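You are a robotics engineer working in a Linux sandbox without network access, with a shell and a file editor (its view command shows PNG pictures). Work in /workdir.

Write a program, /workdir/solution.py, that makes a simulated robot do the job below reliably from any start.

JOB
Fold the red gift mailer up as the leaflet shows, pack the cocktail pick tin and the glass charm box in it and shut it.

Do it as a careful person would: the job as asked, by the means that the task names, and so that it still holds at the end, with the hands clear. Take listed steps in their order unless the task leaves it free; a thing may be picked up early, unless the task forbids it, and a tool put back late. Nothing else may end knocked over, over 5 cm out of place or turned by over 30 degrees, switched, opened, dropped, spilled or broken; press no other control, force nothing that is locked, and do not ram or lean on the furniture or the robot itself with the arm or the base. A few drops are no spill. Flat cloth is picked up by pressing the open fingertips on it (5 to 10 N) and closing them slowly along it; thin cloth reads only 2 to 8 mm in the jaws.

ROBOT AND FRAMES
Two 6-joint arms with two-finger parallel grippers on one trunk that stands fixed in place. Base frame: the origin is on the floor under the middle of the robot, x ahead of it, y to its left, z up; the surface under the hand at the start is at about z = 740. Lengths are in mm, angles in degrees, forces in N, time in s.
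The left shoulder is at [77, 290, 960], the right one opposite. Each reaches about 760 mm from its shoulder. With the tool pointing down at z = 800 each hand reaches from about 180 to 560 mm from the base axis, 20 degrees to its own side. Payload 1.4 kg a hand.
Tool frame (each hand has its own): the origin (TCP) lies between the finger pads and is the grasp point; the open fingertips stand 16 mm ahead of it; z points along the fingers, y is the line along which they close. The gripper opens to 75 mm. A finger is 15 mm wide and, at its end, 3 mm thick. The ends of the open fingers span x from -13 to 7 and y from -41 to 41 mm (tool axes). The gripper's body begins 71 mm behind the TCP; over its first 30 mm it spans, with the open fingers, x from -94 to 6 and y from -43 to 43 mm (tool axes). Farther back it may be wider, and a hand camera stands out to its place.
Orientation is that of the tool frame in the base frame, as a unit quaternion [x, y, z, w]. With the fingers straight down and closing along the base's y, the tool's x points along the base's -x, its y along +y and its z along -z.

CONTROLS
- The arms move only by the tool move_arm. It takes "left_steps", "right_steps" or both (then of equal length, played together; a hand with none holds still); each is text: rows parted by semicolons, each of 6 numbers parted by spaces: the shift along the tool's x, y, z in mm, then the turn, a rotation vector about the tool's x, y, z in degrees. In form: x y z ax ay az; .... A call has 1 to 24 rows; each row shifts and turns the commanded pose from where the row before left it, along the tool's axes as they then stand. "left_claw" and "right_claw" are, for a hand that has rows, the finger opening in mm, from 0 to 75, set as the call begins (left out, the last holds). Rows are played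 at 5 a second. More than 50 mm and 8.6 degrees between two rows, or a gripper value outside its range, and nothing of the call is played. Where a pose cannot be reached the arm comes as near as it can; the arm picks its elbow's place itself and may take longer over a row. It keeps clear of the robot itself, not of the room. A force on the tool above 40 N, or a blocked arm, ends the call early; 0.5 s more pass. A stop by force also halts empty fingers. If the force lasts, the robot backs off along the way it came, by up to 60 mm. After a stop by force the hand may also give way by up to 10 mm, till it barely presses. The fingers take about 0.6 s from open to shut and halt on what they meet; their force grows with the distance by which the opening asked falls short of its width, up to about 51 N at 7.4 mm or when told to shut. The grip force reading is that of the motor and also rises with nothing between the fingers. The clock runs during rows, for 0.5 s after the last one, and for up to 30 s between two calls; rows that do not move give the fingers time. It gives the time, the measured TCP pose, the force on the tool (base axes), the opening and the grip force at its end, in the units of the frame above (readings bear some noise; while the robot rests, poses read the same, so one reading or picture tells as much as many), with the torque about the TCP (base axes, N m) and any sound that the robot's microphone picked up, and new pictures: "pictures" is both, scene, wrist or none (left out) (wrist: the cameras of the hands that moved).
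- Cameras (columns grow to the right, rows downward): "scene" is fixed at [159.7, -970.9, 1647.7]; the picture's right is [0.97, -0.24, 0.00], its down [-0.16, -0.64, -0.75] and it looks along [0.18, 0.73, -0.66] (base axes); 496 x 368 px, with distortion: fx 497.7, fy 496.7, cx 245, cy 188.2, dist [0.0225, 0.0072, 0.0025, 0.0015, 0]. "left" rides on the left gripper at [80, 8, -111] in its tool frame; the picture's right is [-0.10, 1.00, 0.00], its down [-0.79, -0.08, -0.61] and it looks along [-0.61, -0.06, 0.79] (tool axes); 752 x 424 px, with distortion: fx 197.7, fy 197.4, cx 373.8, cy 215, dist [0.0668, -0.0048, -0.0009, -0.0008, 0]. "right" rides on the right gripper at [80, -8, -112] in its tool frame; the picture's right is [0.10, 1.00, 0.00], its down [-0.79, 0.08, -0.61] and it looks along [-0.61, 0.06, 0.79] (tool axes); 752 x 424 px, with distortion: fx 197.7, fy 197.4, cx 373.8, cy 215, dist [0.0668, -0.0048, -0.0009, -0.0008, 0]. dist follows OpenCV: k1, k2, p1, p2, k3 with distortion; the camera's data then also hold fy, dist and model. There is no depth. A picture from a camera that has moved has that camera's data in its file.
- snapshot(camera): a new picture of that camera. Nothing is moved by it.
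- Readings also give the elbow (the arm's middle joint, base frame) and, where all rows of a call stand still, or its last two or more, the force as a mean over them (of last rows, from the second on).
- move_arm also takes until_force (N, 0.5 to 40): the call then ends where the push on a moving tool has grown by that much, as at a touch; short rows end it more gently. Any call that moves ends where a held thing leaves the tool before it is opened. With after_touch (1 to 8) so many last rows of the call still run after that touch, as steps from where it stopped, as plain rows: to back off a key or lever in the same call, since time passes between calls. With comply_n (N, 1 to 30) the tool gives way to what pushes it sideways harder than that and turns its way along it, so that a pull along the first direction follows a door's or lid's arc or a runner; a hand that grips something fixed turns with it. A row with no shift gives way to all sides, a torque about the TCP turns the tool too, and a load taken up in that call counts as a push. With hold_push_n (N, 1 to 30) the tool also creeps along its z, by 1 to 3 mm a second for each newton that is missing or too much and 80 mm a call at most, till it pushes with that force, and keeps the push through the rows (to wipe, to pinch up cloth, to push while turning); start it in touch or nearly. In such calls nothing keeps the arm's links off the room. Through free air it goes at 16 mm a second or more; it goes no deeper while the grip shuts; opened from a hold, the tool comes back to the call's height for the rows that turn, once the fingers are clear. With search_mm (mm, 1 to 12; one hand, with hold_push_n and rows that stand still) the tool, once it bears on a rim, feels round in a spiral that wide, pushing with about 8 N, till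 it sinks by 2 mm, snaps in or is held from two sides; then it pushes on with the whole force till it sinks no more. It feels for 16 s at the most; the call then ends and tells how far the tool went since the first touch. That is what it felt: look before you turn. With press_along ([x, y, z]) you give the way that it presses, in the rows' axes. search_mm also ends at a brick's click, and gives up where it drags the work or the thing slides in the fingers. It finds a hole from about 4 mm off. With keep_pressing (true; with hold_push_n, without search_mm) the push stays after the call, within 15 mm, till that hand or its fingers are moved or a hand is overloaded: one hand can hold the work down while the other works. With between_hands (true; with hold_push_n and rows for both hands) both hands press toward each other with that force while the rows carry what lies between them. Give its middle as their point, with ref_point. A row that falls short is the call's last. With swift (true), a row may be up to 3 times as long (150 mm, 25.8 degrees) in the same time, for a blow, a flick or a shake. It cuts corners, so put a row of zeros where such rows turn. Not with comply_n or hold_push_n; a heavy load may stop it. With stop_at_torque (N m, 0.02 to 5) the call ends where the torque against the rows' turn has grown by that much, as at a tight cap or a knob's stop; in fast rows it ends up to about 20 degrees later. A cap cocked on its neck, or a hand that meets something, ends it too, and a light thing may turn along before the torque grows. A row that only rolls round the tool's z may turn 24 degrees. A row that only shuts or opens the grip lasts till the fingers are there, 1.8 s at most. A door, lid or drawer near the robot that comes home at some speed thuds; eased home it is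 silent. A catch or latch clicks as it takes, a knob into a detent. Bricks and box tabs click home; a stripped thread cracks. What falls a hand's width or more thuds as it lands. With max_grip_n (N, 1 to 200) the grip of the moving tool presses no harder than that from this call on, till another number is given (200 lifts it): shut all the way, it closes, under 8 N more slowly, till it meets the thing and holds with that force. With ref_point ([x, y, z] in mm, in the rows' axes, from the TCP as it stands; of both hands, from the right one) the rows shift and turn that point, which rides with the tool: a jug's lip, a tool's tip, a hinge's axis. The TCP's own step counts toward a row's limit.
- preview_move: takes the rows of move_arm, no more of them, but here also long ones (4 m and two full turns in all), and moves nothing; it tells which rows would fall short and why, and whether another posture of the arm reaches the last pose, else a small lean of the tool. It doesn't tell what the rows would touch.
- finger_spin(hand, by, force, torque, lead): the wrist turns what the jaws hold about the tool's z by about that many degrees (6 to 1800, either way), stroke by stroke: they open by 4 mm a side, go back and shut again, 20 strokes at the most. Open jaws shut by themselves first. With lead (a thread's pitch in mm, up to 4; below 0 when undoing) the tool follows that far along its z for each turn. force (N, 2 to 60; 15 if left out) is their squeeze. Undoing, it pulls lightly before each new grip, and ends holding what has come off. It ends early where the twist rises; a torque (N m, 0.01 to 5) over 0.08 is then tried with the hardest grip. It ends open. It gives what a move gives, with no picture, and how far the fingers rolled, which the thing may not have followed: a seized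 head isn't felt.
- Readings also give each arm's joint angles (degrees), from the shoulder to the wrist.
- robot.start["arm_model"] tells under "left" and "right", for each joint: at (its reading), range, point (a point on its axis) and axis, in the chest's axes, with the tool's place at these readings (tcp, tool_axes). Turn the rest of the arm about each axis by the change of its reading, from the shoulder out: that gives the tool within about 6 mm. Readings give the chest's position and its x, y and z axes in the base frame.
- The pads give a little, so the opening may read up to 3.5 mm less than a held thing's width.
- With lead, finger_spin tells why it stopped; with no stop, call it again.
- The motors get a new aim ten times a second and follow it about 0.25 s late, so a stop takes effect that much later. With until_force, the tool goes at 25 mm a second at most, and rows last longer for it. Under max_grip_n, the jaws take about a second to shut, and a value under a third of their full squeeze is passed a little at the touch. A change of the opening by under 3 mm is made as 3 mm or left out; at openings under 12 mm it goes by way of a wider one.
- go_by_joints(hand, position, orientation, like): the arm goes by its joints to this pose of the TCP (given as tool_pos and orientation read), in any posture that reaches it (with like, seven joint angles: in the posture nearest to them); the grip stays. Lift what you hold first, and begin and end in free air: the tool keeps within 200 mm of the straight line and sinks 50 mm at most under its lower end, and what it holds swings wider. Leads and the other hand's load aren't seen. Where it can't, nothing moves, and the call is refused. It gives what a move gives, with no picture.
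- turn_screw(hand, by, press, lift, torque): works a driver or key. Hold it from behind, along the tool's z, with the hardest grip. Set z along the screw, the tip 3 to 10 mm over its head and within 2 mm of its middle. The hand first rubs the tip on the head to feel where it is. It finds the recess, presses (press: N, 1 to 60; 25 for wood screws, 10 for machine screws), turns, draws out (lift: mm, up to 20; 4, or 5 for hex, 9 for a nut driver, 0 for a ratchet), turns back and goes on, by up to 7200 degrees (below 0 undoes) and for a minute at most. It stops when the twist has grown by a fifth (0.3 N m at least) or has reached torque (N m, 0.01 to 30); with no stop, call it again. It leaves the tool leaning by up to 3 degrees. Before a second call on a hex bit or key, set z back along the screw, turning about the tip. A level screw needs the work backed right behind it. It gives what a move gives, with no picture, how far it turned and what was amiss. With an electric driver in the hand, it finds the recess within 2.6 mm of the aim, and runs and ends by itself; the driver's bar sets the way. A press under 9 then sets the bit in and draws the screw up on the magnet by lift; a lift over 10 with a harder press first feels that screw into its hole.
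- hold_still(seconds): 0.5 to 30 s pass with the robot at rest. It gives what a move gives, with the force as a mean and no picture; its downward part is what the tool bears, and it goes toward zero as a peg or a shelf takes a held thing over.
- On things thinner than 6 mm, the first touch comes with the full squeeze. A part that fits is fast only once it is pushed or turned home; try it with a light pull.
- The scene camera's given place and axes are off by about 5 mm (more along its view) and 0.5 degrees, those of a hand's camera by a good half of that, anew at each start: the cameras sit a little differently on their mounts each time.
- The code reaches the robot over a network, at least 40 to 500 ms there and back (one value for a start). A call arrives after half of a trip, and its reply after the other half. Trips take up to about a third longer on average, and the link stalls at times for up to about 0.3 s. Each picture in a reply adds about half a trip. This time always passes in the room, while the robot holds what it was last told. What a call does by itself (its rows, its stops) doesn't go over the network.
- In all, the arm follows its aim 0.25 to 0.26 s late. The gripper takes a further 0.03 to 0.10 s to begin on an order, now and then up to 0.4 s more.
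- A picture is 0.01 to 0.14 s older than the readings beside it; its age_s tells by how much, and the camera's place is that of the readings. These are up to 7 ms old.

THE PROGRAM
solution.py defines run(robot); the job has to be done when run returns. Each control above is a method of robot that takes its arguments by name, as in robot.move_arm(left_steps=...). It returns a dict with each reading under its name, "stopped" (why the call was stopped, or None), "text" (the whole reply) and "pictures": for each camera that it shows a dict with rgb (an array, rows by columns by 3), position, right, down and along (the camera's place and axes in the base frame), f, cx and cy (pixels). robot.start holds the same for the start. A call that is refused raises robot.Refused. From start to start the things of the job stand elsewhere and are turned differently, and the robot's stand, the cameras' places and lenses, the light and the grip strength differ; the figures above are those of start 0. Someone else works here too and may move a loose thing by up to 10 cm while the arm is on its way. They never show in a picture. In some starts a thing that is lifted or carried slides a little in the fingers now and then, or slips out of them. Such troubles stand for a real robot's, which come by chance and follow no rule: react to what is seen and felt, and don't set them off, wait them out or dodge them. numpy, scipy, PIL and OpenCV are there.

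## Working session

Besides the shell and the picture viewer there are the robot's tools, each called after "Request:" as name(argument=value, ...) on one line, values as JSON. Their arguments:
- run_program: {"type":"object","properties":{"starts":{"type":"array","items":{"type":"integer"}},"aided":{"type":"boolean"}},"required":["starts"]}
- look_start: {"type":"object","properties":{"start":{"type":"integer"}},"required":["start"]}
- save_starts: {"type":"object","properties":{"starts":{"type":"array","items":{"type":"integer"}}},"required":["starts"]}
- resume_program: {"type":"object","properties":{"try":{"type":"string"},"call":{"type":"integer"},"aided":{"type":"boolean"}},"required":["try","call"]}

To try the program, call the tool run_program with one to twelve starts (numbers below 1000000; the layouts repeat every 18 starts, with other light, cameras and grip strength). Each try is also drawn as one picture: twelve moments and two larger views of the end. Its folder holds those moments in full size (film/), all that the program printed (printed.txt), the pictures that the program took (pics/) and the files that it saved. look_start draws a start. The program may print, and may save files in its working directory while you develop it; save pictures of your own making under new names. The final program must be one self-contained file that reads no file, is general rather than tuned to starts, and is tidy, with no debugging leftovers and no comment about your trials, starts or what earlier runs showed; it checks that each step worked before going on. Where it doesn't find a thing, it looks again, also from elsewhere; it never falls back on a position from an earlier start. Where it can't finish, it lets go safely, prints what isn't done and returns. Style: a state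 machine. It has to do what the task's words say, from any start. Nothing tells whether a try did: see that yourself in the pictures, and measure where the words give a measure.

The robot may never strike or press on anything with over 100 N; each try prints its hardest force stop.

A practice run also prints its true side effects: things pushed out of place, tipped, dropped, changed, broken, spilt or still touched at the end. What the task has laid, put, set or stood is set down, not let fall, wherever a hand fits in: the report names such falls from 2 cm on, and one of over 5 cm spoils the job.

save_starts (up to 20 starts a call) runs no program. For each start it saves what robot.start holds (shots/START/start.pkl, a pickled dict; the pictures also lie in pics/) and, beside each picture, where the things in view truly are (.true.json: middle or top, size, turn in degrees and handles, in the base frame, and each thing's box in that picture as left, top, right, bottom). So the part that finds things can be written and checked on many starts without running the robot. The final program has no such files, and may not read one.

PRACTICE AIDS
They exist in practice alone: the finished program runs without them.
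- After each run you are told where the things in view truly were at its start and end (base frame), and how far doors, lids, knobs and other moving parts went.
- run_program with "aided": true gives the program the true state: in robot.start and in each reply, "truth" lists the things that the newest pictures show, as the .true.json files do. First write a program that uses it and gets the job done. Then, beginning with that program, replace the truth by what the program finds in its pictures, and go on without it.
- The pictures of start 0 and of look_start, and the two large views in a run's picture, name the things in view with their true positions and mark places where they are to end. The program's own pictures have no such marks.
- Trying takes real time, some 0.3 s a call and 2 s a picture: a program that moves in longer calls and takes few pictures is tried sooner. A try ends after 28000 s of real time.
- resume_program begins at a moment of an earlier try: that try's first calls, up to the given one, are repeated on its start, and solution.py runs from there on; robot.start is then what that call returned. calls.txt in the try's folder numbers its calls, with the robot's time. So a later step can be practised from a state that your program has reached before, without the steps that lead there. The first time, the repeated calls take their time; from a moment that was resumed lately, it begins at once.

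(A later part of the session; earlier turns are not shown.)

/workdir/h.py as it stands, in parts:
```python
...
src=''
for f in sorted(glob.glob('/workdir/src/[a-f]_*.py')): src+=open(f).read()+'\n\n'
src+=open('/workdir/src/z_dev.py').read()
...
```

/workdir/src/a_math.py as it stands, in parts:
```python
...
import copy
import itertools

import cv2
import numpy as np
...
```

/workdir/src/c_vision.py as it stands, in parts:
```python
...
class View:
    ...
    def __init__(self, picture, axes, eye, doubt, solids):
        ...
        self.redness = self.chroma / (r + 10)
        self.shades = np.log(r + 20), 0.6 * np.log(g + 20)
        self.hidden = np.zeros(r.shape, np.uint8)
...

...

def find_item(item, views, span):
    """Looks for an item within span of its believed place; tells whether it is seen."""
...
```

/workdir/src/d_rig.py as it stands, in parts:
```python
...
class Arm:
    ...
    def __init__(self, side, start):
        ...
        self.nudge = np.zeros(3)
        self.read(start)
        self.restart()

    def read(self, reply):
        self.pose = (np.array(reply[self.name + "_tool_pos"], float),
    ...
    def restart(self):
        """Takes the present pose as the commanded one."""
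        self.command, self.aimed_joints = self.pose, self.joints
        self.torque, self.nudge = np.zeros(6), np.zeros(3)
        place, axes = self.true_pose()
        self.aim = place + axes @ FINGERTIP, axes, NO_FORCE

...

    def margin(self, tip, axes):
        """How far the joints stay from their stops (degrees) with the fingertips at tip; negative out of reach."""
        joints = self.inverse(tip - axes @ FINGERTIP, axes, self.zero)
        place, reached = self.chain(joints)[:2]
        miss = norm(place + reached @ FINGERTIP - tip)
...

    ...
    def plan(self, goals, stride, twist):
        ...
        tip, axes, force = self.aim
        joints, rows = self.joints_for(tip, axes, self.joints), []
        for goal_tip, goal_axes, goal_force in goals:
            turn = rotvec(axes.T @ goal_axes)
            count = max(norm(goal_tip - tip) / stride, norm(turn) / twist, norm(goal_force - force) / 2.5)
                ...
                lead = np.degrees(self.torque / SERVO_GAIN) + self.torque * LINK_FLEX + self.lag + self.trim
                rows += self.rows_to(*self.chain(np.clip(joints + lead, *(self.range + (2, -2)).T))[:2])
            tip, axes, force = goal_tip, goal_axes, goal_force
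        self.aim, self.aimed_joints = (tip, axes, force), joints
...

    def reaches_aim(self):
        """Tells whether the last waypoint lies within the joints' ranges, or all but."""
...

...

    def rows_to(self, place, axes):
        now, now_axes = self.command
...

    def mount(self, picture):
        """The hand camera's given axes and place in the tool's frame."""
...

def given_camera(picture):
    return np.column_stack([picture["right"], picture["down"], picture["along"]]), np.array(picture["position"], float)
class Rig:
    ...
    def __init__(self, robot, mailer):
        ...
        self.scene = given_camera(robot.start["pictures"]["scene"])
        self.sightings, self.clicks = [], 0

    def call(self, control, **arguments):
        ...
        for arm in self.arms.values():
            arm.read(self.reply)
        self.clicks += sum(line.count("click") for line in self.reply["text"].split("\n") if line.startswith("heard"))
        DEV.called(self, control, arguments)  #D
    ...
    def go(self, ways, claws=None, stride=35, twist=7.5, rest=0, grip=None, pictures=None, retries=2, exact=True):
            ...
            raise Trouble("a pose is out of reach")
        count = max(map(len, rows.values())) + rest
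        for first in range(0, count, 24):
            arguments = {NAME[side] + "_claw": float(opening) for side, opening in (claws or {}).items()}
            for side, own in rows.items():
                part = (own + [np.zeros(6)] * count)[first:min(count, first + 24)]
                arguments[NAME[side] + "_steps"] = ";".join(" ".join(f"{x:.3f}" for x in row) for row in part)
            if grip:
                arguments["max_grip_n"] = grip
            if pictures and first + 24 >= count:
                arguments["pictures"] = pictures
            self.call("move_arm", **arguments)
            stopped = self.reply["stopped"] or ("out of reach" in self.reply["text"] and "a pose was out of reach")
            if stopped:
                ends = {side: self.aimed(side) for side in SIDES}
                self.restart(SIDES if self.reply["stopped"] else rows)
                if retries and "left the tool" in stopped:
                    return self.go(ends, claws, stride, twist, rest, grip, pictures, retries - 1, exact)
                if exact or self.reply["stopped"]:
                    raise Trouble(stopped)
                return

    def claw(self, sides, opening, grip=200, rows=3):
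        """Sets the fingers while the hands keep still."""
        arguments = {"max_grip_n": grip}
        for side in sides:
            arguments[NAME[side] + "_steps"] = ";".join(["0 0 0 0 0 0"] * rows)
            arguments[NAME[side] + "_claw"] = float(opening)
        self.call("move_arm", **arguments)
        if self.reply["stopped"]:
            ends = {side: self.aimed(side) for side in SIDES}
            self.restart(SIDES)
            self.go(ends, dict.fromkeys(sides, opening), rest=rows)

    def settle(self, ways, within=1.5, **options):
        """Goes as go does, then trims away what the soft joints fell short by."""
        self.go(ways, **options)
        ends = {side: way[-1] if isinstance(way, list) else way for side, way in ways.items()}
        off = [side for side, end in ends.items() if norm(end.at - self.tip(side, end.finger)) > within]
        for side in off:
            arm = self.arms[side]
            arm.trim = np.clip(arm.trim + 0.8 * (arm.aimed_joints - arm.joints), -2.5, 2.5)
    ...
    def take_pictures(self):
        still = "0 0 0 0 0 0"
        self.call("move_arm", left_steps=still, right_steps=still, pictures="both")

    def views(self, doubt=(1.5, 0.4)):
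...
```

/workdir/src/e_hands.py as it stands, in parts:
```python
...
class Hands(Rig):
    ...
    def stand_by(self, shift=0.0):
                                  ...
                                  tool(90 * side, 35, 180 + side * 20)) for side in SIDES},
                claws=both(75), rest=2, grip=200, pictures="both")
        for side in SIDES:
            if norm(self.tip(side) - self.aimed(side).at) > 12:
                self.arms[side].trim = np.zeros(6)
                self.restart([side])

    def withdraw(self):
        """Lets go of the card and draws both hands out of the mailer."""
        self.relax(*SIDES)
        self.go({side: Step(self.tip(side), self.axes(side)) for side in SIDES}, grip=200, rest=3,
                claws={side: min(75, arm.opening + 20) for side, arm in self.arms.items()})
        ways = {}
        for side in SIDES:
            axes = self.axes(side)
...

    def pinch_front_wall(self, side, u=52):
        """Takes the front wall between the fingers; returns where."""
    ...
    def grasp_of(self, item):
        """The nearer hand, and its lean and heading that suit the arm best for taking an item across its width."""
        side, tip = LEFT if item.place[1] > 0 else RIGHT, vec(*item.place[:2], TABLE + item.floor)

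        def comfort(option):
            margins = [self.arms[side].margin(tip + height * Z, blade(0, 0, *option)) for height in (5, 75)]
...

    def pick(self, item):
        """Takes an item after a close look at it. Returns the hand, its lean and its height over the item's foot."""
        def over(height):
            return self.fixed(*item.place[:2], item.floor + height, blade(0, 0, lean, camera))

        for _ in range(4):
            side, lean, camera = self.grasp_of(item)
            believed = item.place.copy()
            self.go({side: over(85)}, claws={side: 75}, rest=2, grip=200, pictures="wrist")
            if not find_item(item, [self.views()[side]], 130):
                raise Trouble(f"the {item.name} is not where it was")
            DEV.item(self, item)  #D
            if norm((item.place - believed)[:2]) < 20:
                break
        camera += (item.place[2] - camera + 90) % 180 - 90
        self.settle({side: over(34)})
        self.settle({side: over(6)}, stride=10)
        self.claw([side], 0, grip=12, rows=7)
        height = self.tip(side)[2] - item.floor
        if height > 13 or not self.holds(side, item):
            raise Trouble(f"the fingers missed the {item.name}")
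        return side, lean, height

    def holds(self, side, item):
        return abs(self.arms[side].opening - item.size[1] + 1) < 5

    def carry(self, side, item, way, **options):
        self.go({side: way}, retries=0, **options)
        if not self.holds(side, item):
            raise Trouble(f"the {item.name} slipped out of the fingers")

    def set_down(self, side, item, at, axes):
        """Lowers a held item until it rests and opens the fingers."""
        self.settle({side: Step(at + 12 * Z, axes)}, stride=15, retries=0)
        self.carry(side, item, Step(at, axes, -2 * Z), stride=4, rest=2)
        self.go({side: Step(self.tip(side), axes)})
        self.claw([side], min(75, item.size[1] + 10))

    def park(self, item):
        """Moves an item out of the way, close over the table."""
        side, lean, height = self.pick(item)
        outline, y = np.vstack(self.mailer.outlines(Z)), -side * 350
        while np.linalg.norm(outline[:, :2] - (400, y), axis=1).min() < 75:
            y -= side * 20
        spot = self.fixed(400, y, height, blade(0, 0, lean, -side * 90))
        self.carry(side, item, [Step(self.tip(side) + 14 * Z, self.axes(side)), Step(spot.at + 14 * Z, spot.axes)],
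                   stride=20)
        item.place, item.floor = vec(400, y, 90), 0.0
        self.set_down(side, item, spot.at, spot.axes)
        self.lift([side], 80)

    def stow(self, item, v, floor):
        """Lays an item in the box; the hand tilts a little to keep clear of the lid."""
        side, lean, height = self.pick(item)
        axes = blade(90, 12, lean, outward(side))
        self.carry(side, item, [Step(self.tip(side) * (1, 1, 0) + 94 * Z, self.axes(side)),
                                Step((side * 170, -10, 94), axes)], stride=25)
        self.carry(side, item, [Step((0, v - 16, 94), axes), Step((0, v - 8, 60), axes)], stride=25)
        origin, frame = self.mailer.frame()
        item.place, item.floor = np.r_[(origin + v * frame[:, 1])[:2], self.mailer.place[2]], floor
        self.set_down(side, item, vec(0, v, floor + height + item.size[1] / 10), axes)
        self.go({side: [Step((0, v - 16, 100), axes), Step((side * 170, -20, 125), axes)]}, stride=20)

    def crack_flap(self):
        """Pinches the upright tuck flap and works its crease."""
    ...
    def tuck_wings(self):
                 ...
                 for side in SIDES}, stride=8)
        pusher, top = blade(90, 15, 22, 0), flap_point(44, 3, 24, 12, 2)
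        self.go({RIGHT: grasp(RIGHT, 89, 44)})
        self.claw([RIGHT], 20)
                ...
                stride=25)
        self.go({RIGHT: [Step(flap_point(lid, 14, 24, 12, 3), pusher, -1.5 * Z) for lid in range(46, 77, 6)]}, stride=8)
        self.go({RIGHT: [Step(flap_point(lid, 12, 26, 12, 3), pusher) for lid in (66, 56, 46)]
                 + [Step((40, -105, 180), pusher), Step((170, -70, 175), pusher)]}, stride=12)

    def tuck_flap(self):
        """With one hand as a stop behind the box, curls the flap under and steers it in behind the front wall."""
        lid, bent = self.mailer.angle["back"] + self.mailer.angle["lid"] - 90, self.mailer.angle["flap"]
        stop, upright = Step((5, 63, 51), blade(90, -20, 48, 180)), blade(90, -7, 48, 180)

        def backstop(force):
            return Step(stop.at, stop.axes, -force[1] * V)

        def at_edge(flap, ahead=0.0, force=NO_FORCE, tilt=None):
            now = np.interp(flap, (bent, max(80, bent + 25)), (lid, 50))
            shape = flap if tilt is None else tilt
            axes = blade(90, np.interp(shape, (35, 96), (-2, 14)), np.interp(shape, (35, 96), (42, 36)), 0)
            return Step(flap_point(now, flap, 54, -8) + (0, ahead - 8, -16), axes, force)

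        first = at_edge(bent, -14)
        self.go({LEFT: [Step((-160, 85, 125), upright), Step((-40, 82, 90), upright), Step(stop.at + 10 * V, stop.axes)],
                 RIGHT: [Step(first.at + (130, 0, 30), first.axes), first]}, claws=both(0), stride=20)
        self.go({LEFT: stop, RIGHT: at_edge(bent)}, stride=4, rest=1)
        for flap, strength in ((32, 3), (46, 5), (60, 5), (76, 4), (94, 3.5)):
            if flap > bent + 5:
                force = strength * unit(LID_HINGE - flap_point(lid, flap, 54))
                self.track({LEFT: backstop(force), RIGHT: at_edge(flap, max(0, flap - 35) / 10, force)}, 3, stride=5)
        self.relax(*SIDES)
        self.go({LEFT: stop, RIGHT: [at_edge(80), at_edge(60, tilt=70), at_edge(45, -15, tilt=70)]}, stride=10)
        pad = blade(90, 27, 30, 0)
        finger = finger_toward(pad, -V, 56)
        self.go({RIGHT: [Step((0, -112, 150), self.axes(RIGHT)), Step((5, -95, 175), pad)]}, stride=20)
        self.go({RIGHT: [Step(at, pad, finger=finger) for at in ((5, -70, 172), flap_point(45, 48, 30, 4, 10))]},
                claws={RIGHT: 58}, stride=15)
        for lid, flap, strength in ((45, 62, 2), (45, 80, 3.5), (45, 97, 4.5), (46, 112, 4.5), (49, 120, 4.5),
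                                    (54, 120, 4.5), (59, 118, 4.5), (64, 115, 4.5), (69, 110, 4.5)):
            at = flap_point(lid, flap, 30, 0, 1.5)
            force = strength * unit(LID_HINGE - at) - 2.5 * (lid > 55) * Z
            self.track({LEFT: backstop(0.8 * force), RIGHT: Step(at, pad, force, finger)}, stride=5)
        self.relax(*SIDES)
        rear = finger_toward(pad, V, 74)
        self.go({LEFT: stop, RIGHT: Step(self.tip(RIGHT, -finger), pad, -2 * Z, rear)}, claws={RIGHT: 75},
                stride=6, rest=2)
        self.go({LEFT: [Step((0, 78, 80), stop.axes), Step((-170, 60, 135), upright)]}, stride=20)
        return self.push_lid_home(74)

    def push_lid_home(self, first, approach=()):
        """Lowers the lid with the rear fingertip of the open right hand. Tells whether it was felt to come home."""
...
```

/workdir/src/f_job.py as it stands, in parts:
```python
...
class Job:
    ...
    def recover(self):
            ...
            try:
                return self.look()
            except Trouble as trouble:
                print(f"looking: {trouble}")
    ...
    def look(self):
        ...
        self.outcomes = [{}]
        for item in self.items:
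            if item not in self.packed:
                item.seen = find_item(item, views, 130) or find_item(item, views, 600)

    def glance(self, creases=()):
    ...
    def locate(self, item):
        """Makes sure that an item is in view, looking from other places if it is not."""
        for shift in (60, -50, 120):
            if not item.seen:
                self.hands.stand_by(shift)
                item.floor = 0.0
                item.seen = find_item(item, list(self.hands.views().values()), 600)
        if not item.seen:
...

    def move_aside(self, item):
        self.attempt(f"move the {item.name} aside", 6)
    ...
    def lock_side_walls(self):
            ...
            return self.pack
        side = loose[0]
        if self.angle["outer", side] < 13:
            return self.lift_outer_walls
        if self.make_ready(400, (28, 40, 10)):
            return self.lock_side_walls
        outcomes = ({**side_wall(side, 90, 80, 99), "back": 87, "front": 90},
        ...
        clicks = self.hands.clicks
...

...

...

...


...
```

View /workdir/v/a.png

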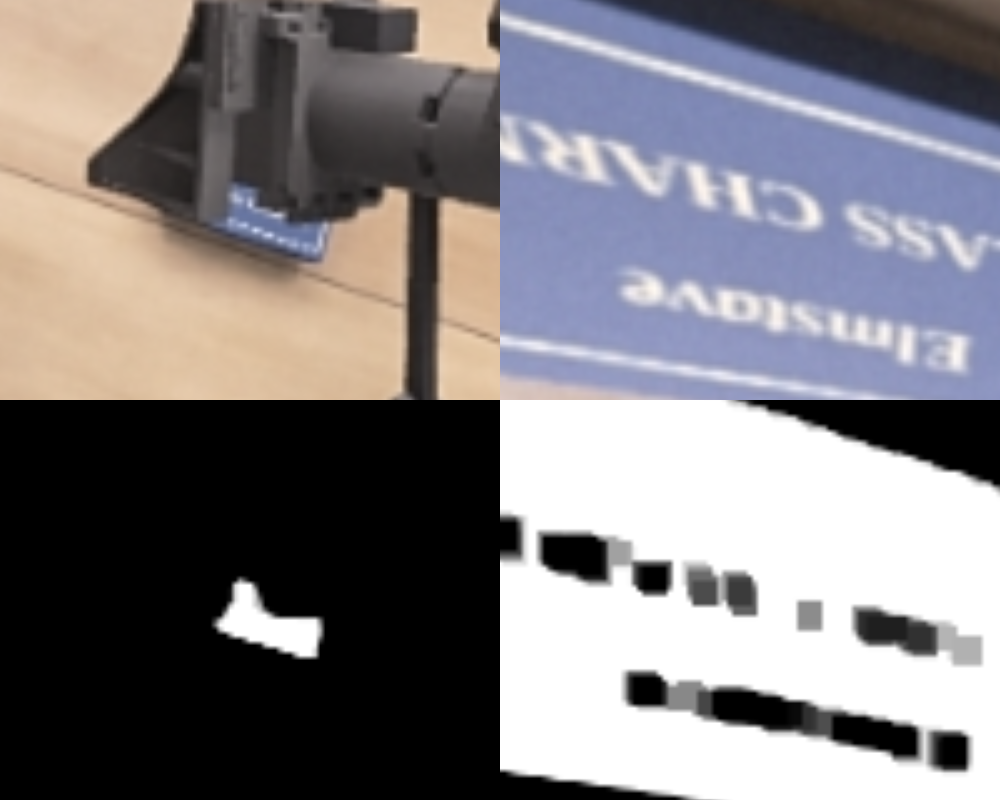

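```bash
cd /workdir && sed -i 's/rows.append(np.hstack(ims))/rows.append(np.hstack(ims+[ims[0]*0]*(3-len(ims))))/' t34.py && python3 t34.py 0 087_25:2 087_25:164 087_25:397 087_26:2 087_22:$(grep -E '=== [0-9]+ pack' runs/087_start22/out.txt | sed -n 2p | cut -d' ' -f2)
```

```text
(no output)
```

View /workdir/v/a.png

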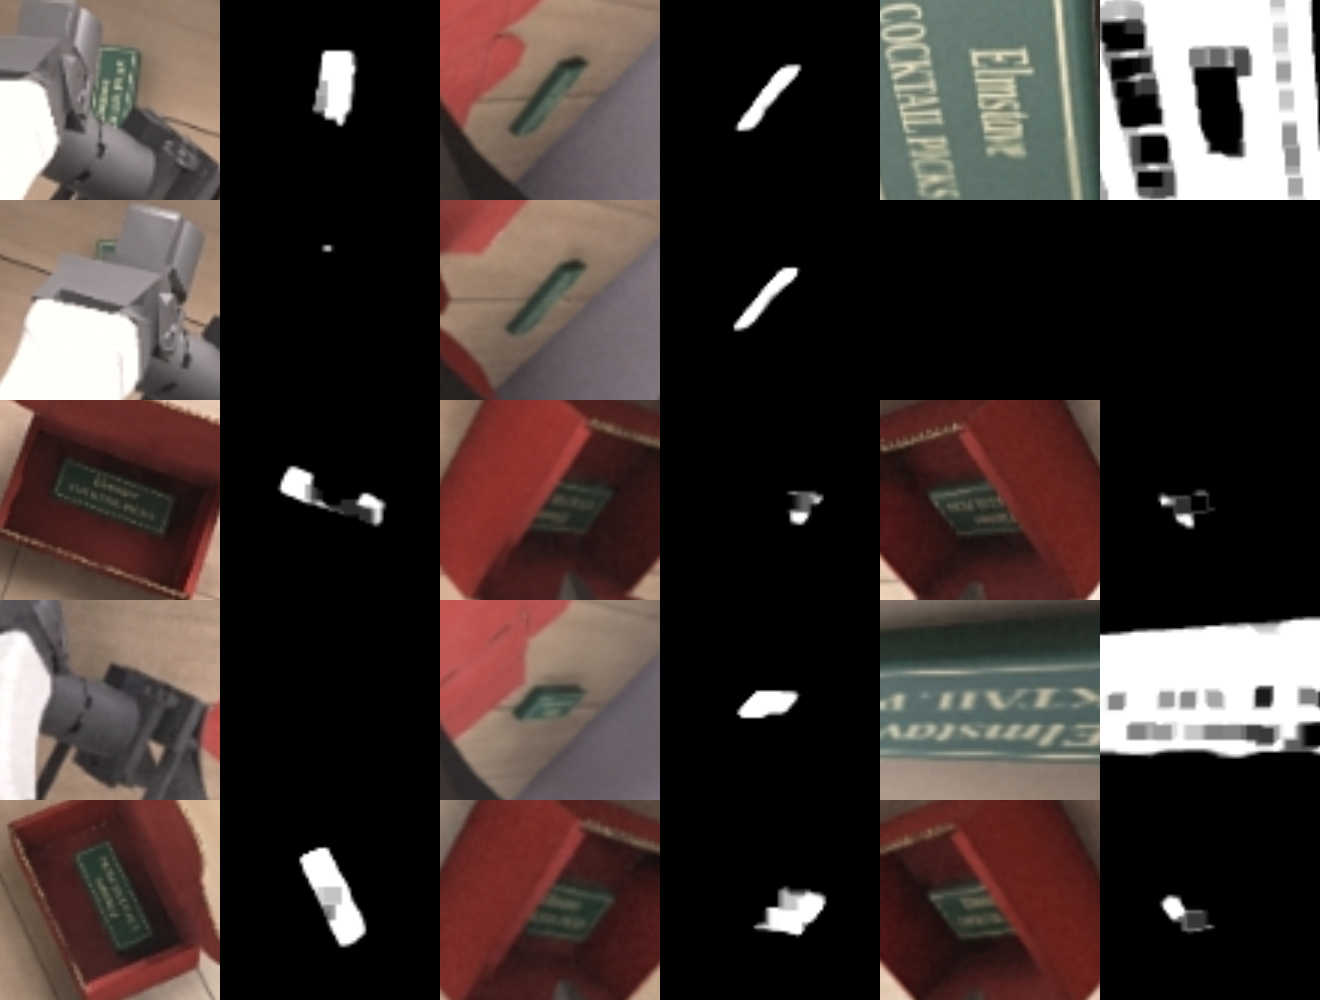

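```bash
cd /workdir && cp -r src v/src_087 && python3 - <<'E'
def sub(p,*pairs):
    s=open(p).read()
    for a,b in zip(pairs[::2],pairs[1::2]):
        assert s.count(a)==1,(p,a,s.count(a)); s=s.replace(a,b)
    open(p,'w').write(s)
def between(p,a,b):
    s=open(p).read(); i=s.index(a); return s[i:s.index(b,i)]
sub('src/a_math.py','import itertools\n','import itertools\nimport re\n')
P='src/c_vision.py'
sub(P,'''        self.shades = np.log''','''        self.bluish = b > 1.08 * g
        self.shades = np.log''',
'''def find_item(item, views, span):''','''def share_in_box(item, mailer, views):
    """How much of an item's top shows on its floor in the box. In the shade there, little of its colour is left."""
    origin, frame = mailer.frame()
    grid = vec(*itertools.product(range(-80, 81, 4), range(-50, 51, 4), [item.floor + item.size[2]]))
    points, shows = origin + grid @ frame.T, np.zeros(len(grid), bool)
    for view in views:
        pixels = view.project(points)
        seen = view.in_front(points) & (mailer.cast(view.eye, points) > 0)
        seen &= ((pixels > 0) & (pixels < vec(*view.hidden.shape[::-1]) - 1)).all(1)
        at = tuple(np.int32(np.round(pixels[seen])).T[::-1])
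        shows[seen] |= (view.redness[at] < 0.15) & (view.bluish[at] == (item.colour == "blue")) & (view.hidden[at] == 0)
    return 16 * shows.sum() / item.size[:2].prod()


def find_item(item, views, span):''')
P='src/d_rig.py'
sub(P,'''        self.read(start)
        self.restart()
''','''        self.read(start)
        self.command = self.pose
        self.restart()
''',
'''        """Takes the present pose as the commanded one."""
        self.command, self.aimed_joints = self.pose, self.joints
        self.torque, self.nudge = np.zeros(6), np.zeros(3)
''','''        """Gives up the last waypoint for the present pose."""
        self.aimed_joints, self.torque, self.nudge = self.joints, np.zeros(6), np.zeros(3)
''',
'''        joints = self.inverse(tip - axes @ FINGERTIP, axes, self.zero)
        place, reached''','''        joints = self.posture(tip, axes)
        place, reached''',
'''    def margin(self, tip, axes):''','''    def posture(self, tip, axes):
        """The joints for a pose, with the wrist's roll taken within its range."""
        joints = self.inverse(tip - axes @ FINGERTIP, axes, self.zero)
        joints[5] = (joints[5] + 180) % 360 - 180
        return joints

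    def margin(self, tip, axes):''',
'''        joints, rows = self.joints_for(tip, axes, self.joints), []
        for goal_tip, goal_axes, goal_force in goals:
''','''        joints, rows, command = self.joints_for(tip, axes, self.joints), [], self.command
        for goal_tip, goal_axes, goal_force in self.with_wide_turns_split(goals):
''',
'''                rows += self.rows_to(*self.chain(np.clip(joints + lead, *(self.range + (2, -2)).T))[:2])
''','''                last, command = command, self.chain(np.clip(joints + lead, *(self.range + (2, -2)).T))[:2]
                rows += rows_between(last, command)
''',
'''    def reaches_aim(self):''','''    def with_wide_turns_split(self, goals):
        """Puts a goal halfway into each wide turn, so that the wrist rolls the way round that its range allows."""
        for last, goal in zip([self.aim, *goals], goals):
            if norm(rotvec(last[1].T @ goal[1])) > 100:
                halfway = self.chain((self.posture(*last[:2]) + self.posture(*goal[:2])) / 2)[1]
                yield (last[0] + goal[0]) / 2, halfway, goal[2]
            yield goal

    def follow(self, rows):
        """Keeps track of the commanded pose through rows that were played."""
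        for row in rows:
            place, axes = self.command
            self.command = place + axes @ row[:3], axes @ rotation(row[3:])

    def reaches_aim(self):''',
between(P,'    def rows_to(self','    def mount('),'',
'''def given_camera(picture):''','''def rows_between(pose, goal):
    (place, axes), turn = pose, rotvec(pose[1].T @ goal[1])
    count = max(1, int(np.ceil(max(norm(goal[0] - place) / 49, norm(turn) / 8.5))))
    return [np.r_[(axes @ rotation(turn * i / count)).T @ (goal[0] - place), turn] / count for i in range(count)]


def given_camera(picture):''',
'''            arm.read(self.reply)
''','''            arm.read(self.reply)
''',
between(P,'''        count = max(map(len, rows.values())) + rest''','    def settle('),
'''        count = max(map(len, rows.values())) + rest
        for first in range(0, count, 24):
            last = min(count, first + 24)
            hitch = self.play({side: (own + [np.zeros(6)] * count)[first:last] for side, own in rows.items()},
                              claws or {}, grip, pictures if last == count else None)
            if hitch:
                ends = {side: self.aimed(side) for side in SIDES}
                self.restart(SIDES)
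                if retries and "left the tool" in hitch:
                    return self.go(ends, claws, stride, twist, rest, grip, pictures, retries - 1, exact)
                if exact or self.reply["stopped"]:
                    raise Trouble(hitch)
                return

    def play(self, rows, claws, grip=None, pictures=None):
        """Makes one move and keeps track of the commanded poses. Tells why the move ended early, if it did."""
        arguments = {NAME[side] + "_claw": float(opening) for side, opening in claws.items()}
        for side, own in rows.items():
            arguments[NAME[side] + "_steps"] = ";".join(" ".join(f"{x:.3f}" for x in row) for row in own)
        arguments.update({key: value for key, value in (("max_grip_n", grip), ("pictures", pictures)) if value})
        self.call("move_arm", **arguments)
        if self.reply["stopped"]:
            for arm in self.arms.values():
                arm.command = arm.pose
            return self.reply["stopped"]
        short = re.search(r"(left|right) hand out of reach.*?row (\\d+).*?short by ([\\d.]+) mm", self.reply["text"])
        for side, own in rows.items():
            own = own[:int(short[2])] if short else own
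            if short and short[1] == NAME[side]:
                own[-1] = own[-1] * max(0.0, 1 - float(short[3]) / (norm(own[-1][:3]) + 1e-6))
            self.arms[side].follow(own)
        return short and "a pose was out of reach"

    def claw(self, sides, opening, grip=200, rows=3):
        """Sets the fingers while the hands keep still."""
        self.play({side: [np.zeros(6)] * rows for side in sides}, dict.fromkeys(sides, opening), grip)
        if self.reply["stopped"]:
            ends = {side: self.aimed(side) for side in SIDES}
            self.restart(SIDES)
            self.go(ends, dict.fromkeys(sides, opening), rest=rows)

''',
'''        still = "0 0 0 0 0 0"
        self.call("move_arm", left_steps=still, right_steps=still, pictures="both")
''','''        self.play(both([np.zeros(6)]), {}, pictures="both")
''')
E
python3 - <<'E'
import pickle,numpy as np
s=pickle.load(open('/workdir/shots/0/start.pkl','rb')); print(s['arm_model']['left']['range'], s['arm_model']['right']['range'])
E
grep -h 'stopped in' runs/08[37]*/out.txt | sed -E 's/.*>> //; s/row [0-9]+//; s/[0-9]+ N//' | sort | uniq -c | sort -rn | head -5; cat dry2.py | head -70
```

```text
[[-148.0, 173.0], [-88.0, 118.0], [0.0, 0.0], [2.0, 175.0], [-88.0, 88.0], [2.0, 178.0], [-118.0, 118.0]] [[-148.0, 173.0], [-88.0, 118.0], [0.0, 0.0], [2.0, 175.0], [-88.0, 88.0], [2.0, 178.0], [-118.0, 118.0]]
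     10 ['stopped in  (right hand): the held thing left the tool; the commanded pose is now the measured one']
      4 ['stopped in  (left hand): the held thing left the tool; the commanded pose is now the measured one']
      1 ['stops so far: 1, the hardest at ', 'stopped in  (left hand): the force on the tool passed its limit at 52 N (the readings are from after the stop); the commanded pose is now the measured one']
"""Dry run of the new Hands: perfect tracking; prints tight clearances."""
import sys,types,pickle,glob
O={}; exec(open('plan.py').read(),O)
for f in sorted(glob.glob('src/[a-f]_*.py')): exec(compile(open(f).read(),f,'exec'))
exec(compile(open('src/z_dev.py').read(),'z','exec'))
DEV.log=lambda *a:None; DEV.item=lambda *a:None
LAB=np.array(['B']*18+['C']*12+['F']*(2*len(O['FV']))+['W']*7)
INV={v:k for k,v in SH.items()}
def find_item(*a): return True
class Dry(Hands):
    def __init__(s,i=10):
        s.start=pickle.load(open(f'shots/{i}/start.pkl','rb')); Hands.__init__(s,types.SimpleNamespace(start=s.start),Mailer()); s.recs=[]; s.width=None
    def call(s,c,**a):
        for sd,arm in s.arms.items():
            arm.opening=a.get(arm.name+'_claw',arm.opening)
            if arm.opening==0: arm.opening=s.width or 2
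        s.reply=dict(stopped=None,text='',pictures={})
    def tip(s,side,finger=0.0):
        o,fr=s.mailer.frame(); p,R,_=s.arms[side].aim; return fr.T@(p+finger*R[:,1]-o)
    def views(s,*a): return {LEFT:None,RIGHT:None}
    def sight(s,side): pass
    def go(s,ways,claws=None,stride=35,twist=7.5,**kw):
        o,fr=s.mailer.frame(); tr={}
        s.call('x',**{NAME[k]+'_claw':v for k,v in (claws or {}).items()})
        for side,arm in s.arms.items():
            w=ways.get(side,[]); t=tr[side]=[arm.aim]
            for st in (w if isinstance(w,list) else [w]):
                p,R,F=t[-1]; p1,R1,F1=o+fr@(st.at-st.finger*st.axes[:,1]),fr@st.axes,fr@st.force; r=rotvec(R.T@R1)
                k=max(1,int(np.ceil(max(norm(p1-p)/stride,norm(r)/twist,norm(F1-F)/2.5)-.05)))
                t+=[(p+(p1-p)*i/k,R@rotation(r*i/k),F+(F1-F)*i/k) for i in range(1,k+1)]
            arm.aim=t[-1]
        f=sys._getframe(1); w=[]
        while f and len(w)<2:
            if f.f_code.co_name not in ('<module>','settle','track','stage','<lambda>'): w.append(f'{f.f_code.co_name}:{f.f_lineno}')
            f=f.f_back
        s.recs.append(('<'.join(w),tr,s.mailer.place.copy(),{k:a.opening for k,a in s.arms.items()}))
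    def card(s,**k):
        for a,v in k.items(): s.mailer.angle['base' if a=='base' else INV[a]]=v
    def old(s): return {SH[k]:v for k,v in s.mailer.angle.items() if k in SH}
    def stage(s,fn,head=2,tail=2,end={},label='',quiet=False):
        s.recs=[]; c0=s.old(); fn(); s.card(**end); c1=s.old(); s.stand_by(); n=len(s.recs); out=[]
        for j,(w,tr,pl,op) in enumerate(s.recs):
            card=c1 if j>=n-1-tail else c0 if j<head else None; bad={}; H={}; m=max(map(len,tr.values())); Q=rotation(pl[2]*Z); o=vec(*pl[:2],740)
            def put(k,v,lim,i):
                if v<lim and v<bad.get(k,(99,))[0]: bad[k]=(v,i)
            for i in range(m):
                for sd in SIDES:
                    if i<len(tr[sd]):
                        p,R,F=tr[sd][i]; h=NAME[sd][0]; H[sd]=x=O['Hand'](NAME[sd],Q.T@(p-o),Q.T@R,op[sd],0,Q.T@F,X=pl[0],Y=pl[1],yaw=pl[2])
                        if len(tr[sd])==1: continue
                        put(h+'J%d'%x.j,x.jm,12,i); put(h+':plate',x.plate,20,i); put(h+':table',x.table,5,i)
                        cw=x.cv@Q.T+o; put(h+':leaf',((575+(cw[:,2]-740)*.6-cw[:,0])*.857-x.rv).min(),15,i)
                        if card is not None:
                            cv,r=x.cv,x.rv
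                            for part in 'FBCW':
                                x.cv,x.rv=cv[LAB==part],r[LAB==part]
                                for k,v in x.card(card,skip=20 if part=='F' else 0).items(): put(f'{h}{part}:{k}',v,10 if part!='F' else 3,i)
                put('apart',O['apart'](H[LEFT],H[RIGHT]),20,i)
            if bad: out.append(f'  {j}/{n-1} {w} '+' '.join(f'{k}={v:.0f}@{i}/{m-1}' for k,(v,i) in bad.items()))
        if out or not quiet: print('##',label or s.recs[0][0]); print('\n'.join(out)) if out else None
```

```bash
cd /workdir && cat > ed.py <<'E'
def sub(p,*pairs):
    s=open(p).read()
    for a,b in zip(pairs[::2],pairs[1::2]):
        assert s.count(a)==1,(p,a,s.count(a)); s=s.replace(a,b)
    open(p,'w').write(s)
def between(p,a,b):
    s=open(p).read(); i=s.index(a); return s[i:s.index(b,i)] if b else s[i:]
A,B,C,D,H,J=['/workdir/src/'+x+'.py' for x in 'a_math b_card c_vision d_rig e_hands f_job'.split()]
E
python3 - <<'E'
from ed import *
sub(D,'''        self.sightings, self.clicks = [], 0
''','''        self.sightings, self.clicks, self.load = [], 0, None
''')
sub(H,'''                claws=both(75), rest=2, grip=200, pictures="both")
        for side in SIDES:
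            if norm(self.tip(side) - self.aimed(side).at) > 12:
                self.arms[side].trim = np.zeros(6)
                self.restart([side])
''','''                claws=both(75), rest=2, grip=200, pictures="both")
        for side, arm in self.arms.items():
            if norm(self.tip(side) - self.aimed(side).at) > 12:
                arm.trim, arm.command = np.zeros(6), arm.pose
                arm.restart()
''',
'''        self.relax(*SIDES)
        self.go({side: Step(self.tip(side), self.axes(side)) for side in SIDES}, grip=200, rest=3,
                claws={side: min(75, arm.opening + 20) for side, arm in self.arms.items()})
''','''        self.relax(*SIDES)
        self.go({side: Step(self.tip(side), self.axes(side)) for side in SIDES}, exact=False)
        self.put_load_back()
        self.play(both([np.zeros(6)] * 3), {side: min(75, arm.opening + 20) for side, arm in self.arms.items()}, 200)
''',
'def pinch_front_wall(self, side, u=52):','def pinch_front_wall(self, side, u=55):',
between(H,'    def pick(self, item):','    def holds('),
'''    def pick(self, item):
        """Takes an item after close looks at it. Returns the hand, its lean and its height over the item's foot."""
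        def over(height):
            return self.fixed(*item.place[:2], height, blade(0, 0, lean, camera))

        def stays_put(height, within):
            believed = item.place.copy()
            self.go({side: over(height)}, claws={side: 75}, rest=2, grip=200, pictures="wrist")
            if not find_item(item, [self.views()[side]], 130):
                raise Trouble(f"the {item.name} is not where it was")
            DEV.item(self, item)  #D
            return norm((item.place - believed)[:2]) < within

        for _ in range(5):
            side, lean, camera = self.grasp_of(item)
            if stays_put(85, 20):
                camera += (item.place[2] - camera + 90) % 180 - 90
                if stays_put(40, 14):
                    break
                self.lift([side], 40)
        else:
            raise Trouble(f"the {item.name} does not stay in one place")
        camera += (item.place[2] - camera + 90) % 180 - 90
        self.settle({side: over(32)})
        self.go({side: over(6)}, stride=8)
        if self.tip(side)[2] > 12:
            raise Trouble(f"a finger came down on the {item.name}")
        self.settle({side: over(6)})
        self.claw([side], 0, grip=12, rows=7)
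        if not self.holds(side, item):
            raise Trouble(f"the fingers missed the {item.name}")
        height = self.tip(side)[2]
        self.load = side, item, (*item.place[:2], height, blade(0, 0, lean, camera))
        return side, lean, height

''',
'''vec(*item.place[:2], TABLE + item.floor)

        def comfort''','''vec(*item.place[:2], TABLE)

        def comfort''',
'''        self.claw([side], min(75, item.size[1] + 10))
''','''        self.claw([side], min(75, item.size[1] + 10))
        self.load = None

    def put_load_back(self):
        """Sets an item that is still in the fingers down where it was taken from."""
        if self.load and self.holds(*self.load[:2]):
            side, item, origin = self.load
            spot, now = self.fixed(*origin), self.tip(side)
            height = 100 if abs(now[0]) < 200 else now[2] + 12
            self.carry(side, item, [Step((*now[:2], height), self.axes(side)), Step((*spot.at[:2], height), spot.axes)],
                       stride=20)
            self.set_down(side, item, spot.at, spot.axes)
        self.load = None
''',
'''        item.place, item.floor = vec(400, y, 90), 0.0
''','''        item.place = vec(400, y, 90)
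''',
between(H,'    def stow(self','    def crack_flap('),
'''    def stow(self, item, v, floor):
        """Lays an item in the box; the hand tilts a little to keep clear of the lid."""
        side, lean, height = self.pick(item)
        axes = blade(90, 12, lean, outward(side))
        self.carry(side, item, [Step(self.tip(side) + 22 * Z, self.axes(side)), Step((side * 210, -10, 34), axes)],
                   stride=25)
        self.carry(side, item, [Step(at, axes) for at in ((side * 185, -10, 98), (0, v - 16, 98), (0, v - 8, 60))],
                   stride=25)
        self.set_down(side, item, vec(0, v, floor + height + item.size[1] / 10), axes)
        self.go({side: [Step((0, v - 16, 100), axes), Step((side * 170, -20, 125), axes)]}, stride=20)

''',
between(H,'        lid, bent = self.mailer.angle["back"] + self.mailer.angle["lid"] - 90, self.mailer.angle["flap"]\n        stop','    def push_lid_home'),
'''        lid, bent = self.mailer.angle["back"] + self.mailer.angle["lid"] - 90, self.mailer.angle["flap"]
        stop, upright = Step((5, 63, 51), blade(90, -20, 48, 180)), blade(90, -7, 48, 180)

        def backstop(force):
            return Step(stop.at, stop.axes, -force[1] * V)

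        def at_edge(flap, ahead=0.0, force=NO_FORCE, tilt=None):
            now = np.interp(flap, (bent, max(80, bent + 25)), (lid, 50))
            shape = flap if tilt is None else tilt
            axes = blade(90, np.interp(shape, (35, 96), (-2, 14)), np.interp(shape, (35, 96), (42, 36)), 0)
            return Step(flap_point(now, flap, 54, -8) + (0, ahead - 8, -16), axes, force)

        def on_pad(at, tilt=27, force=NO_FORCE):
            axes = blade(90, tilt, 30, 0)
            return Step(at, axes, force, finger_toward(axes, -V, 56))

        behind = [Step((-160, 85, 125), upright), Step((-40, 82, 90), upright), Step(stop.at + 10 * V, stop.axes)]
        if bent < 42 or lid > 55:
            first = at_edge(bent, -14)
            self.go({LEFT: behind, RIGHT: [Step(first.at + (130, 0, 30), first.axes), first]}, claws=both(0), stride=20)
            self.go({LEFT: stop, RIGHT: at_edge(bent)}, stride=4, rest=1)
            for flap, strength in ((32, 3), (46, 5), (60, 5), (76, 4), (94, 3.5)):
                if flap > bent + 5:
                    force = strength * unit(LID_HINGE - flap_point(lid, flap, 54))
                    self.track({LEFT: backstop(force), RIGHT: at_edge(flap, max(0, flap - 35) / 10, force)}, 3,
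                               stride=5)
            self.relax(*SIDES)
            self.go({LEFT: stop, RIGHT: [at_edge(80), at_edge(60, tilt=70), at_edge(45, -15, tilt=70)]}, stride=10)
            self.go({RIGHT: [Step((0, -112, 150), self.axes(RIGHT)), Step((5, -95, 175), on_pad(Z).axes)]}, stride=20)
        else:
            self.go({LEFT: behind, RIGHT: on_pad((130, -95, 175))}, claws=both(0), stride=20)
            self.go({LEFT: stop}, stride=4, rest=1)
        self.go({RIGHT: [on_pad((5, -70, 172)), on_pad(flap_point(45, 48, 30, 4, 10))]}, claws={RIGHT: 58}, stride=15)
        for lid, flap, along, tilt, strength in (
                (45, 62, 30, 27, 2), (45, 80, 30, 27, 3.5), (45, 97, 30, 27, 4.5), (46, 112, 30, 27, 4.5),
                (49, 120, 30, 27, 4.5), (54, 120, 30, 27, 4.5), (59, 118, 30, 25, 4.5), (64, 113, 32, 20, 4),
                (69, 106, 33, 15, 3.5), (74, 100, 26, 8, 2.5)):
            at = flap_point(lid, flap, along, 0, 1.5)
            force = strength * unit(LID_HINGE - at) - np.interp(lid, (54, 59, 69), (0, 2.5, 4)) * Z
            self.track({LEFT: backstop(0.8 * force), RIGHT: on_pad(at, tilt, force)}, stride=5, twist=4)
        self.relax(*SIDES)
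        axes = self.axes(RIGHT)
        self.go({LEFT: stop, RIGHT: Step(self.tip(RIGHT, finger_toward(axes, V, 56)), axes, -4 * Z,
                                         finger_toward(axes, V, 74))}, claws={RIGHT: 75}, stride=6, rest=2)
        self.go({LEFT: [Step((0, 78, 80), stop.axes), Step((-170, 60, 135), upright)]}, stride=20)
        return self.push_lid_home(78)

''',
# general push on the flap
'''        pusher, top = blade(90, 15, 22, 0), flap_point(44, 3, 24, 12, 2)
''','''        pusher, top = self.on_flap(44).axes, self.on_flap(44, -11).at
''',
'''        self.go({RIGHT: [Step(flap_point(lid, 14, 24, 12, 3), pusher, -1.5 * Z) for lid in range(46, 77, 6)]}, stride=8)
        self.go({RIGHT: [Step(flap_point(lid, 12, 26, 12, 3), pusher) for lid in (66, 56, 46)]
                 + [Step((40, -105, 180), pusher), Step((170, -70, 175), pusher)]}, stride=12)
''','''        self.lower_lid(46)

    def on_flap(self, lid, spring=0.0, force=NO_FORCE):
        """The shut fingers on the tuck flap; the steeper it hangs, the nearer to its crease."""
        flap = self.mailer.angle["flap"]
        along = np.interp(flap, (20, 45), (24, -10))
        at = flap_point(lid, flap + spring, along, 12, 3) if along > 0 else lid_point(lid, 109.5 + along, 12, 3)
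        return Step(at, blade(90, 15, 22, 0), force)

    def lower_lid(self, start):
        """Pushes the lid down so far that the wings hold it half shut."""
        self.go({RIGHT: [self.on_flap(start, 0, -1.5 * Z)]
                 + [self.on_flap(lid, 0, -1.5 * Z) for lid in np.arange(76, start, -6)[::-1]]}, claws={RIGHT: 0},
                stride=8)
        axes = self.axes(RIGHT)
        self.go({RIGHT: [self.on_flap(lid, -2) for lid in (66, 56, 46)]
                 + [Step((40, -105, 180), axes), Step((170, -70, 175), axes)]}, stride=12)
''')
E
grep -n "floor" src/*.py | cut -c1-150
```

```text
src/b_card.py:120:        self.floor, self.seen = 0.0, False
src/b_card.py:124:        return corners @ rotation(self.place[2] * Z).T + vec(*self.place[:2], TABLE + self.floor)
src/c_vision.py:239:    """How much of an item's top shows on its floor in the box. In the shade there, little of its colour is left."""
src/c_vision.py:241:    grid = vec(*itertools.product(range(-80, 81, 4), range(-50, 51, 4), [item.floor + item.size[2]]))
src/e_hands.py:529:    def stow(self, item, v, floor):
src/e_hands.py:537:        self.set_down(side, item, vec(0, v, floor + height + item.size[1] / 10), axes)
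src/f_job.py:92:                item.floor = 0.0
```

```bash
cd /workdir && python3 - <<'E'
from ed import *
sub(B,'        self.floor, self.seen = 0.0, False\n','        self.seen = False\n','TABLE + self.floor)','TABLE)')
sub(C,'def share_in_box(item, mailer, views):','def share_in_box(item, floor, mailer, views):',
'on its floor in the box. In the shade there, little of its colour is left.','over a floor in the box, where the shade leaves little of its colour.','[item.floor + item.size[2]]','[floor + item.size[2]]')
sub(J,'''        for item in self.items:
            if item not in self.packed:
                item.seen = find_item(item, views, 130) or find_item(item, views, 600)
''','''        for item in self.loose_items():
            item.seen = find_item(item, views, 130) or find_item(item, views, 600)
''',
'''        for shift in (60, -50, 120):
            if not item.seen:
                self.hands.stand_by(shift)
                item.floor = 0.0
''','''        for shift in (60, -50, 85):
            if not item.seen:
                self.hands.stand_by(shift)
''',
'''    def move_aside(self, item):''','''    def loose_items(self):
        return [item for item in self.items if item not in self.packed]

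    def move_aside(self, item):''',
'''        for item in self.items:
            if item not in self.packed and item.seen and abs''','''        for item in self.loose_items():
            if item.seen and abs''',
'''        side = loose[0]
        if self.angle["outer", side] < 13:
''','''        side = loose[0]
        presses = f"lock the {NAME[side]} inner wall"
        if self.angle["outer", side] > 78 and self.hands.clicks + self.tries[presses] >= 2:
            self.locked.append(side)
            self.hands.clicks = 0
            return self.lock_side_walls
        if self.angle["outer", side] < 13:
''',
'''        clicks = self.hands.clicks
        if self.angle["outer", side] < 78:
            self.attempt(f"roll the {NAME[side]} inner wall in", 4, *outcomes)
''','''        if self.angle["outer", side] <= 78:
            self.attempt(f"roll the {NAME[side]} inner wall in", 4, *outcomes)
            self.hands.clicks = self.tries[presses] = 0
''',
'''            self.attempt(f"lock the {NAME[side]} inner wall", 3, *outcomes)''','''            self.attempt(presses, 2, *outcomes)''',
'''        if self.hands.clicks > clicks and self.angle["outer", side] > 78:
            self.locked.append(side)
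''','',
between(J,'    def pack(self):','    def wings_tucked'),
'''    def pack(self):
        if not self.loose_items():
            return self.tuck_wings
        item, floor = self.loose_items()[0], THICK + sum(other.size[2] for other in self.packed)
        if share_in_box(item, floor, self.mailer, self.hands.views().values()) > 0.45:
            self.packed.append(item)
            return self.pack
        self.locate(item)
        if self.hands.grasp_of(item)[1] and self.tries[f"move the {item.name} aside"] < 4:
            self.move_aside(item)
        elif not self.make_ready(400, (28, 40, 10)):
            self.attempt(f"pack the {item.name}", 5)
            self.hands.stow(item, 12 - 4 * len(self.packed), floor)
            self.look()
        return self.pack

''',
between(J,'''        self.pressed_home = False
        if self.angle["lid"] > 70''','''        self.look()
        return self.shut_lid'''),
'''        self.pressed_home = False
        sprung = {"lid": 22, "flap": 60, ("wing", LEFT): 45, ("wing", RIGHT): 45}
        if self.angle["lid"] > 70 and self.angle["flap"] > 80:
            self.attempt("press the lid home", 3, shut)
            self.pressed_home = self.hands.push_lid_home(self.angle["lid"], [(120, -15, 140), (4, -15, 115)])
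        elif self.angle["lid"] < 43:
            self.attempt("lower the lid", 3, {"lid": 48}, sprung)
            self.hands.lower_lid(self.angle["lid"], approach=True)
        else:
            self.attempt("shut the lid", 5, shut, {"lid": 69, "flap": 42}, {"lid": 48, "flap": 60},
                         {"lid": 74, "flap": 102}, {"lid": 28, "flap": 62}, sprung)
            self.pressed_home = self.hands.tuck_flap()
''','self.angle["lid"] > 24 and','self.angle["lid"] > 20 and')
sub(H,'''    def lower_lid(self, start):
        """Pushes the lid down so far that the wings hold it half shut."""
''','''    def lower_lid(self, start, approach=False):
        """Pushes the lid down so far that the wings hold it half shut."""
        top = self.on_flap(start)
        if approach:
            self.go({RIGHT: [Step(top.at + offset, top.axes) for offset in ((150, -20, 40), (0, 0, 40), (0, 0, 8))]},
                    claws={RIGHT: 0}, stride=20)
''','''for lid in np.arange(76, start, -6)[::-1]]}, claws={RIGHT: 0},
                stride=8)''','''for lid in np.arange(76, start, -6)[::-1]]}, stride=8)''')
E
cat > t35.py <<'E'
from h import *
for r in sorted(glob.glob('runs/08[37]_start*')):
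    o=[]
    for p in looks(r.split('/')[1]):
        d=pickle.load(open(p,'rb'))
        if d['kind']!='look' or len(d['job']['locked'])<2: continue
        job,d=load(p); T=d['T']; m=truth(d)
        if m.angle['flap']>5 or len(o)>3: continue
        job.angle.update(m.angle); views=list(job.hands.views().values()); refine(job.mailer,views)
        ins=[norm(vec(*T[i.name]['centre'][:2])-m.place[:2])<60 if i.name in T else False for i in job.items]
        o.append('%d%d:%.2f,%.2f'%(*ins,share_in_box(job.items[0],2.5,job.mailer,views),share_in_box(job.items[1],20.5,job.mailer,views)))
    print(r,*o)
E
python3 t35.py
```

```text
runs/083_start1
runs/083_start10 10:1.17,0.00 11:0.22,1.31
runs/083_start13 10:1.22,0.00 11:0.34,1.31
runs/083_start3
runs/083_start5
runs/083_start7
runs/087_start18 10:1.21,0.00 11:0.33,1.32
runs/087_start19 10:1.15,0.00 11:0.32,1.27
runs/087_start20
runs/087_start21 00:0.10,0.00 00:0.09,0.00 00:0.13,0.00 00:0.11,0.00
runs/087_start22 10:1.26,0.00 11:0.40,1.21
runs/087_start23 10:1.11,0.00 11:0.17,1.27
runs/087_start24 10:1.23,0.00 11:0.25,1.22
runs/087_start25 10:1.23,0.00 10:1.23,0.00 10:1.21,0.00 10:1.22,0.00
runs/087_start26 00:0.04,0.00 00:0.04,0.00 00:0.02,0.00 00:0.03,0.00
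runs/087_start27 10:1.22,0.00 11:0.36,1.23
runs/087_start28 10:1.18,0.00 11:0.27,1.20
runs/087_start29 00:0.13,0.00 10:1.32,0.00 11:0.43,1.25
```

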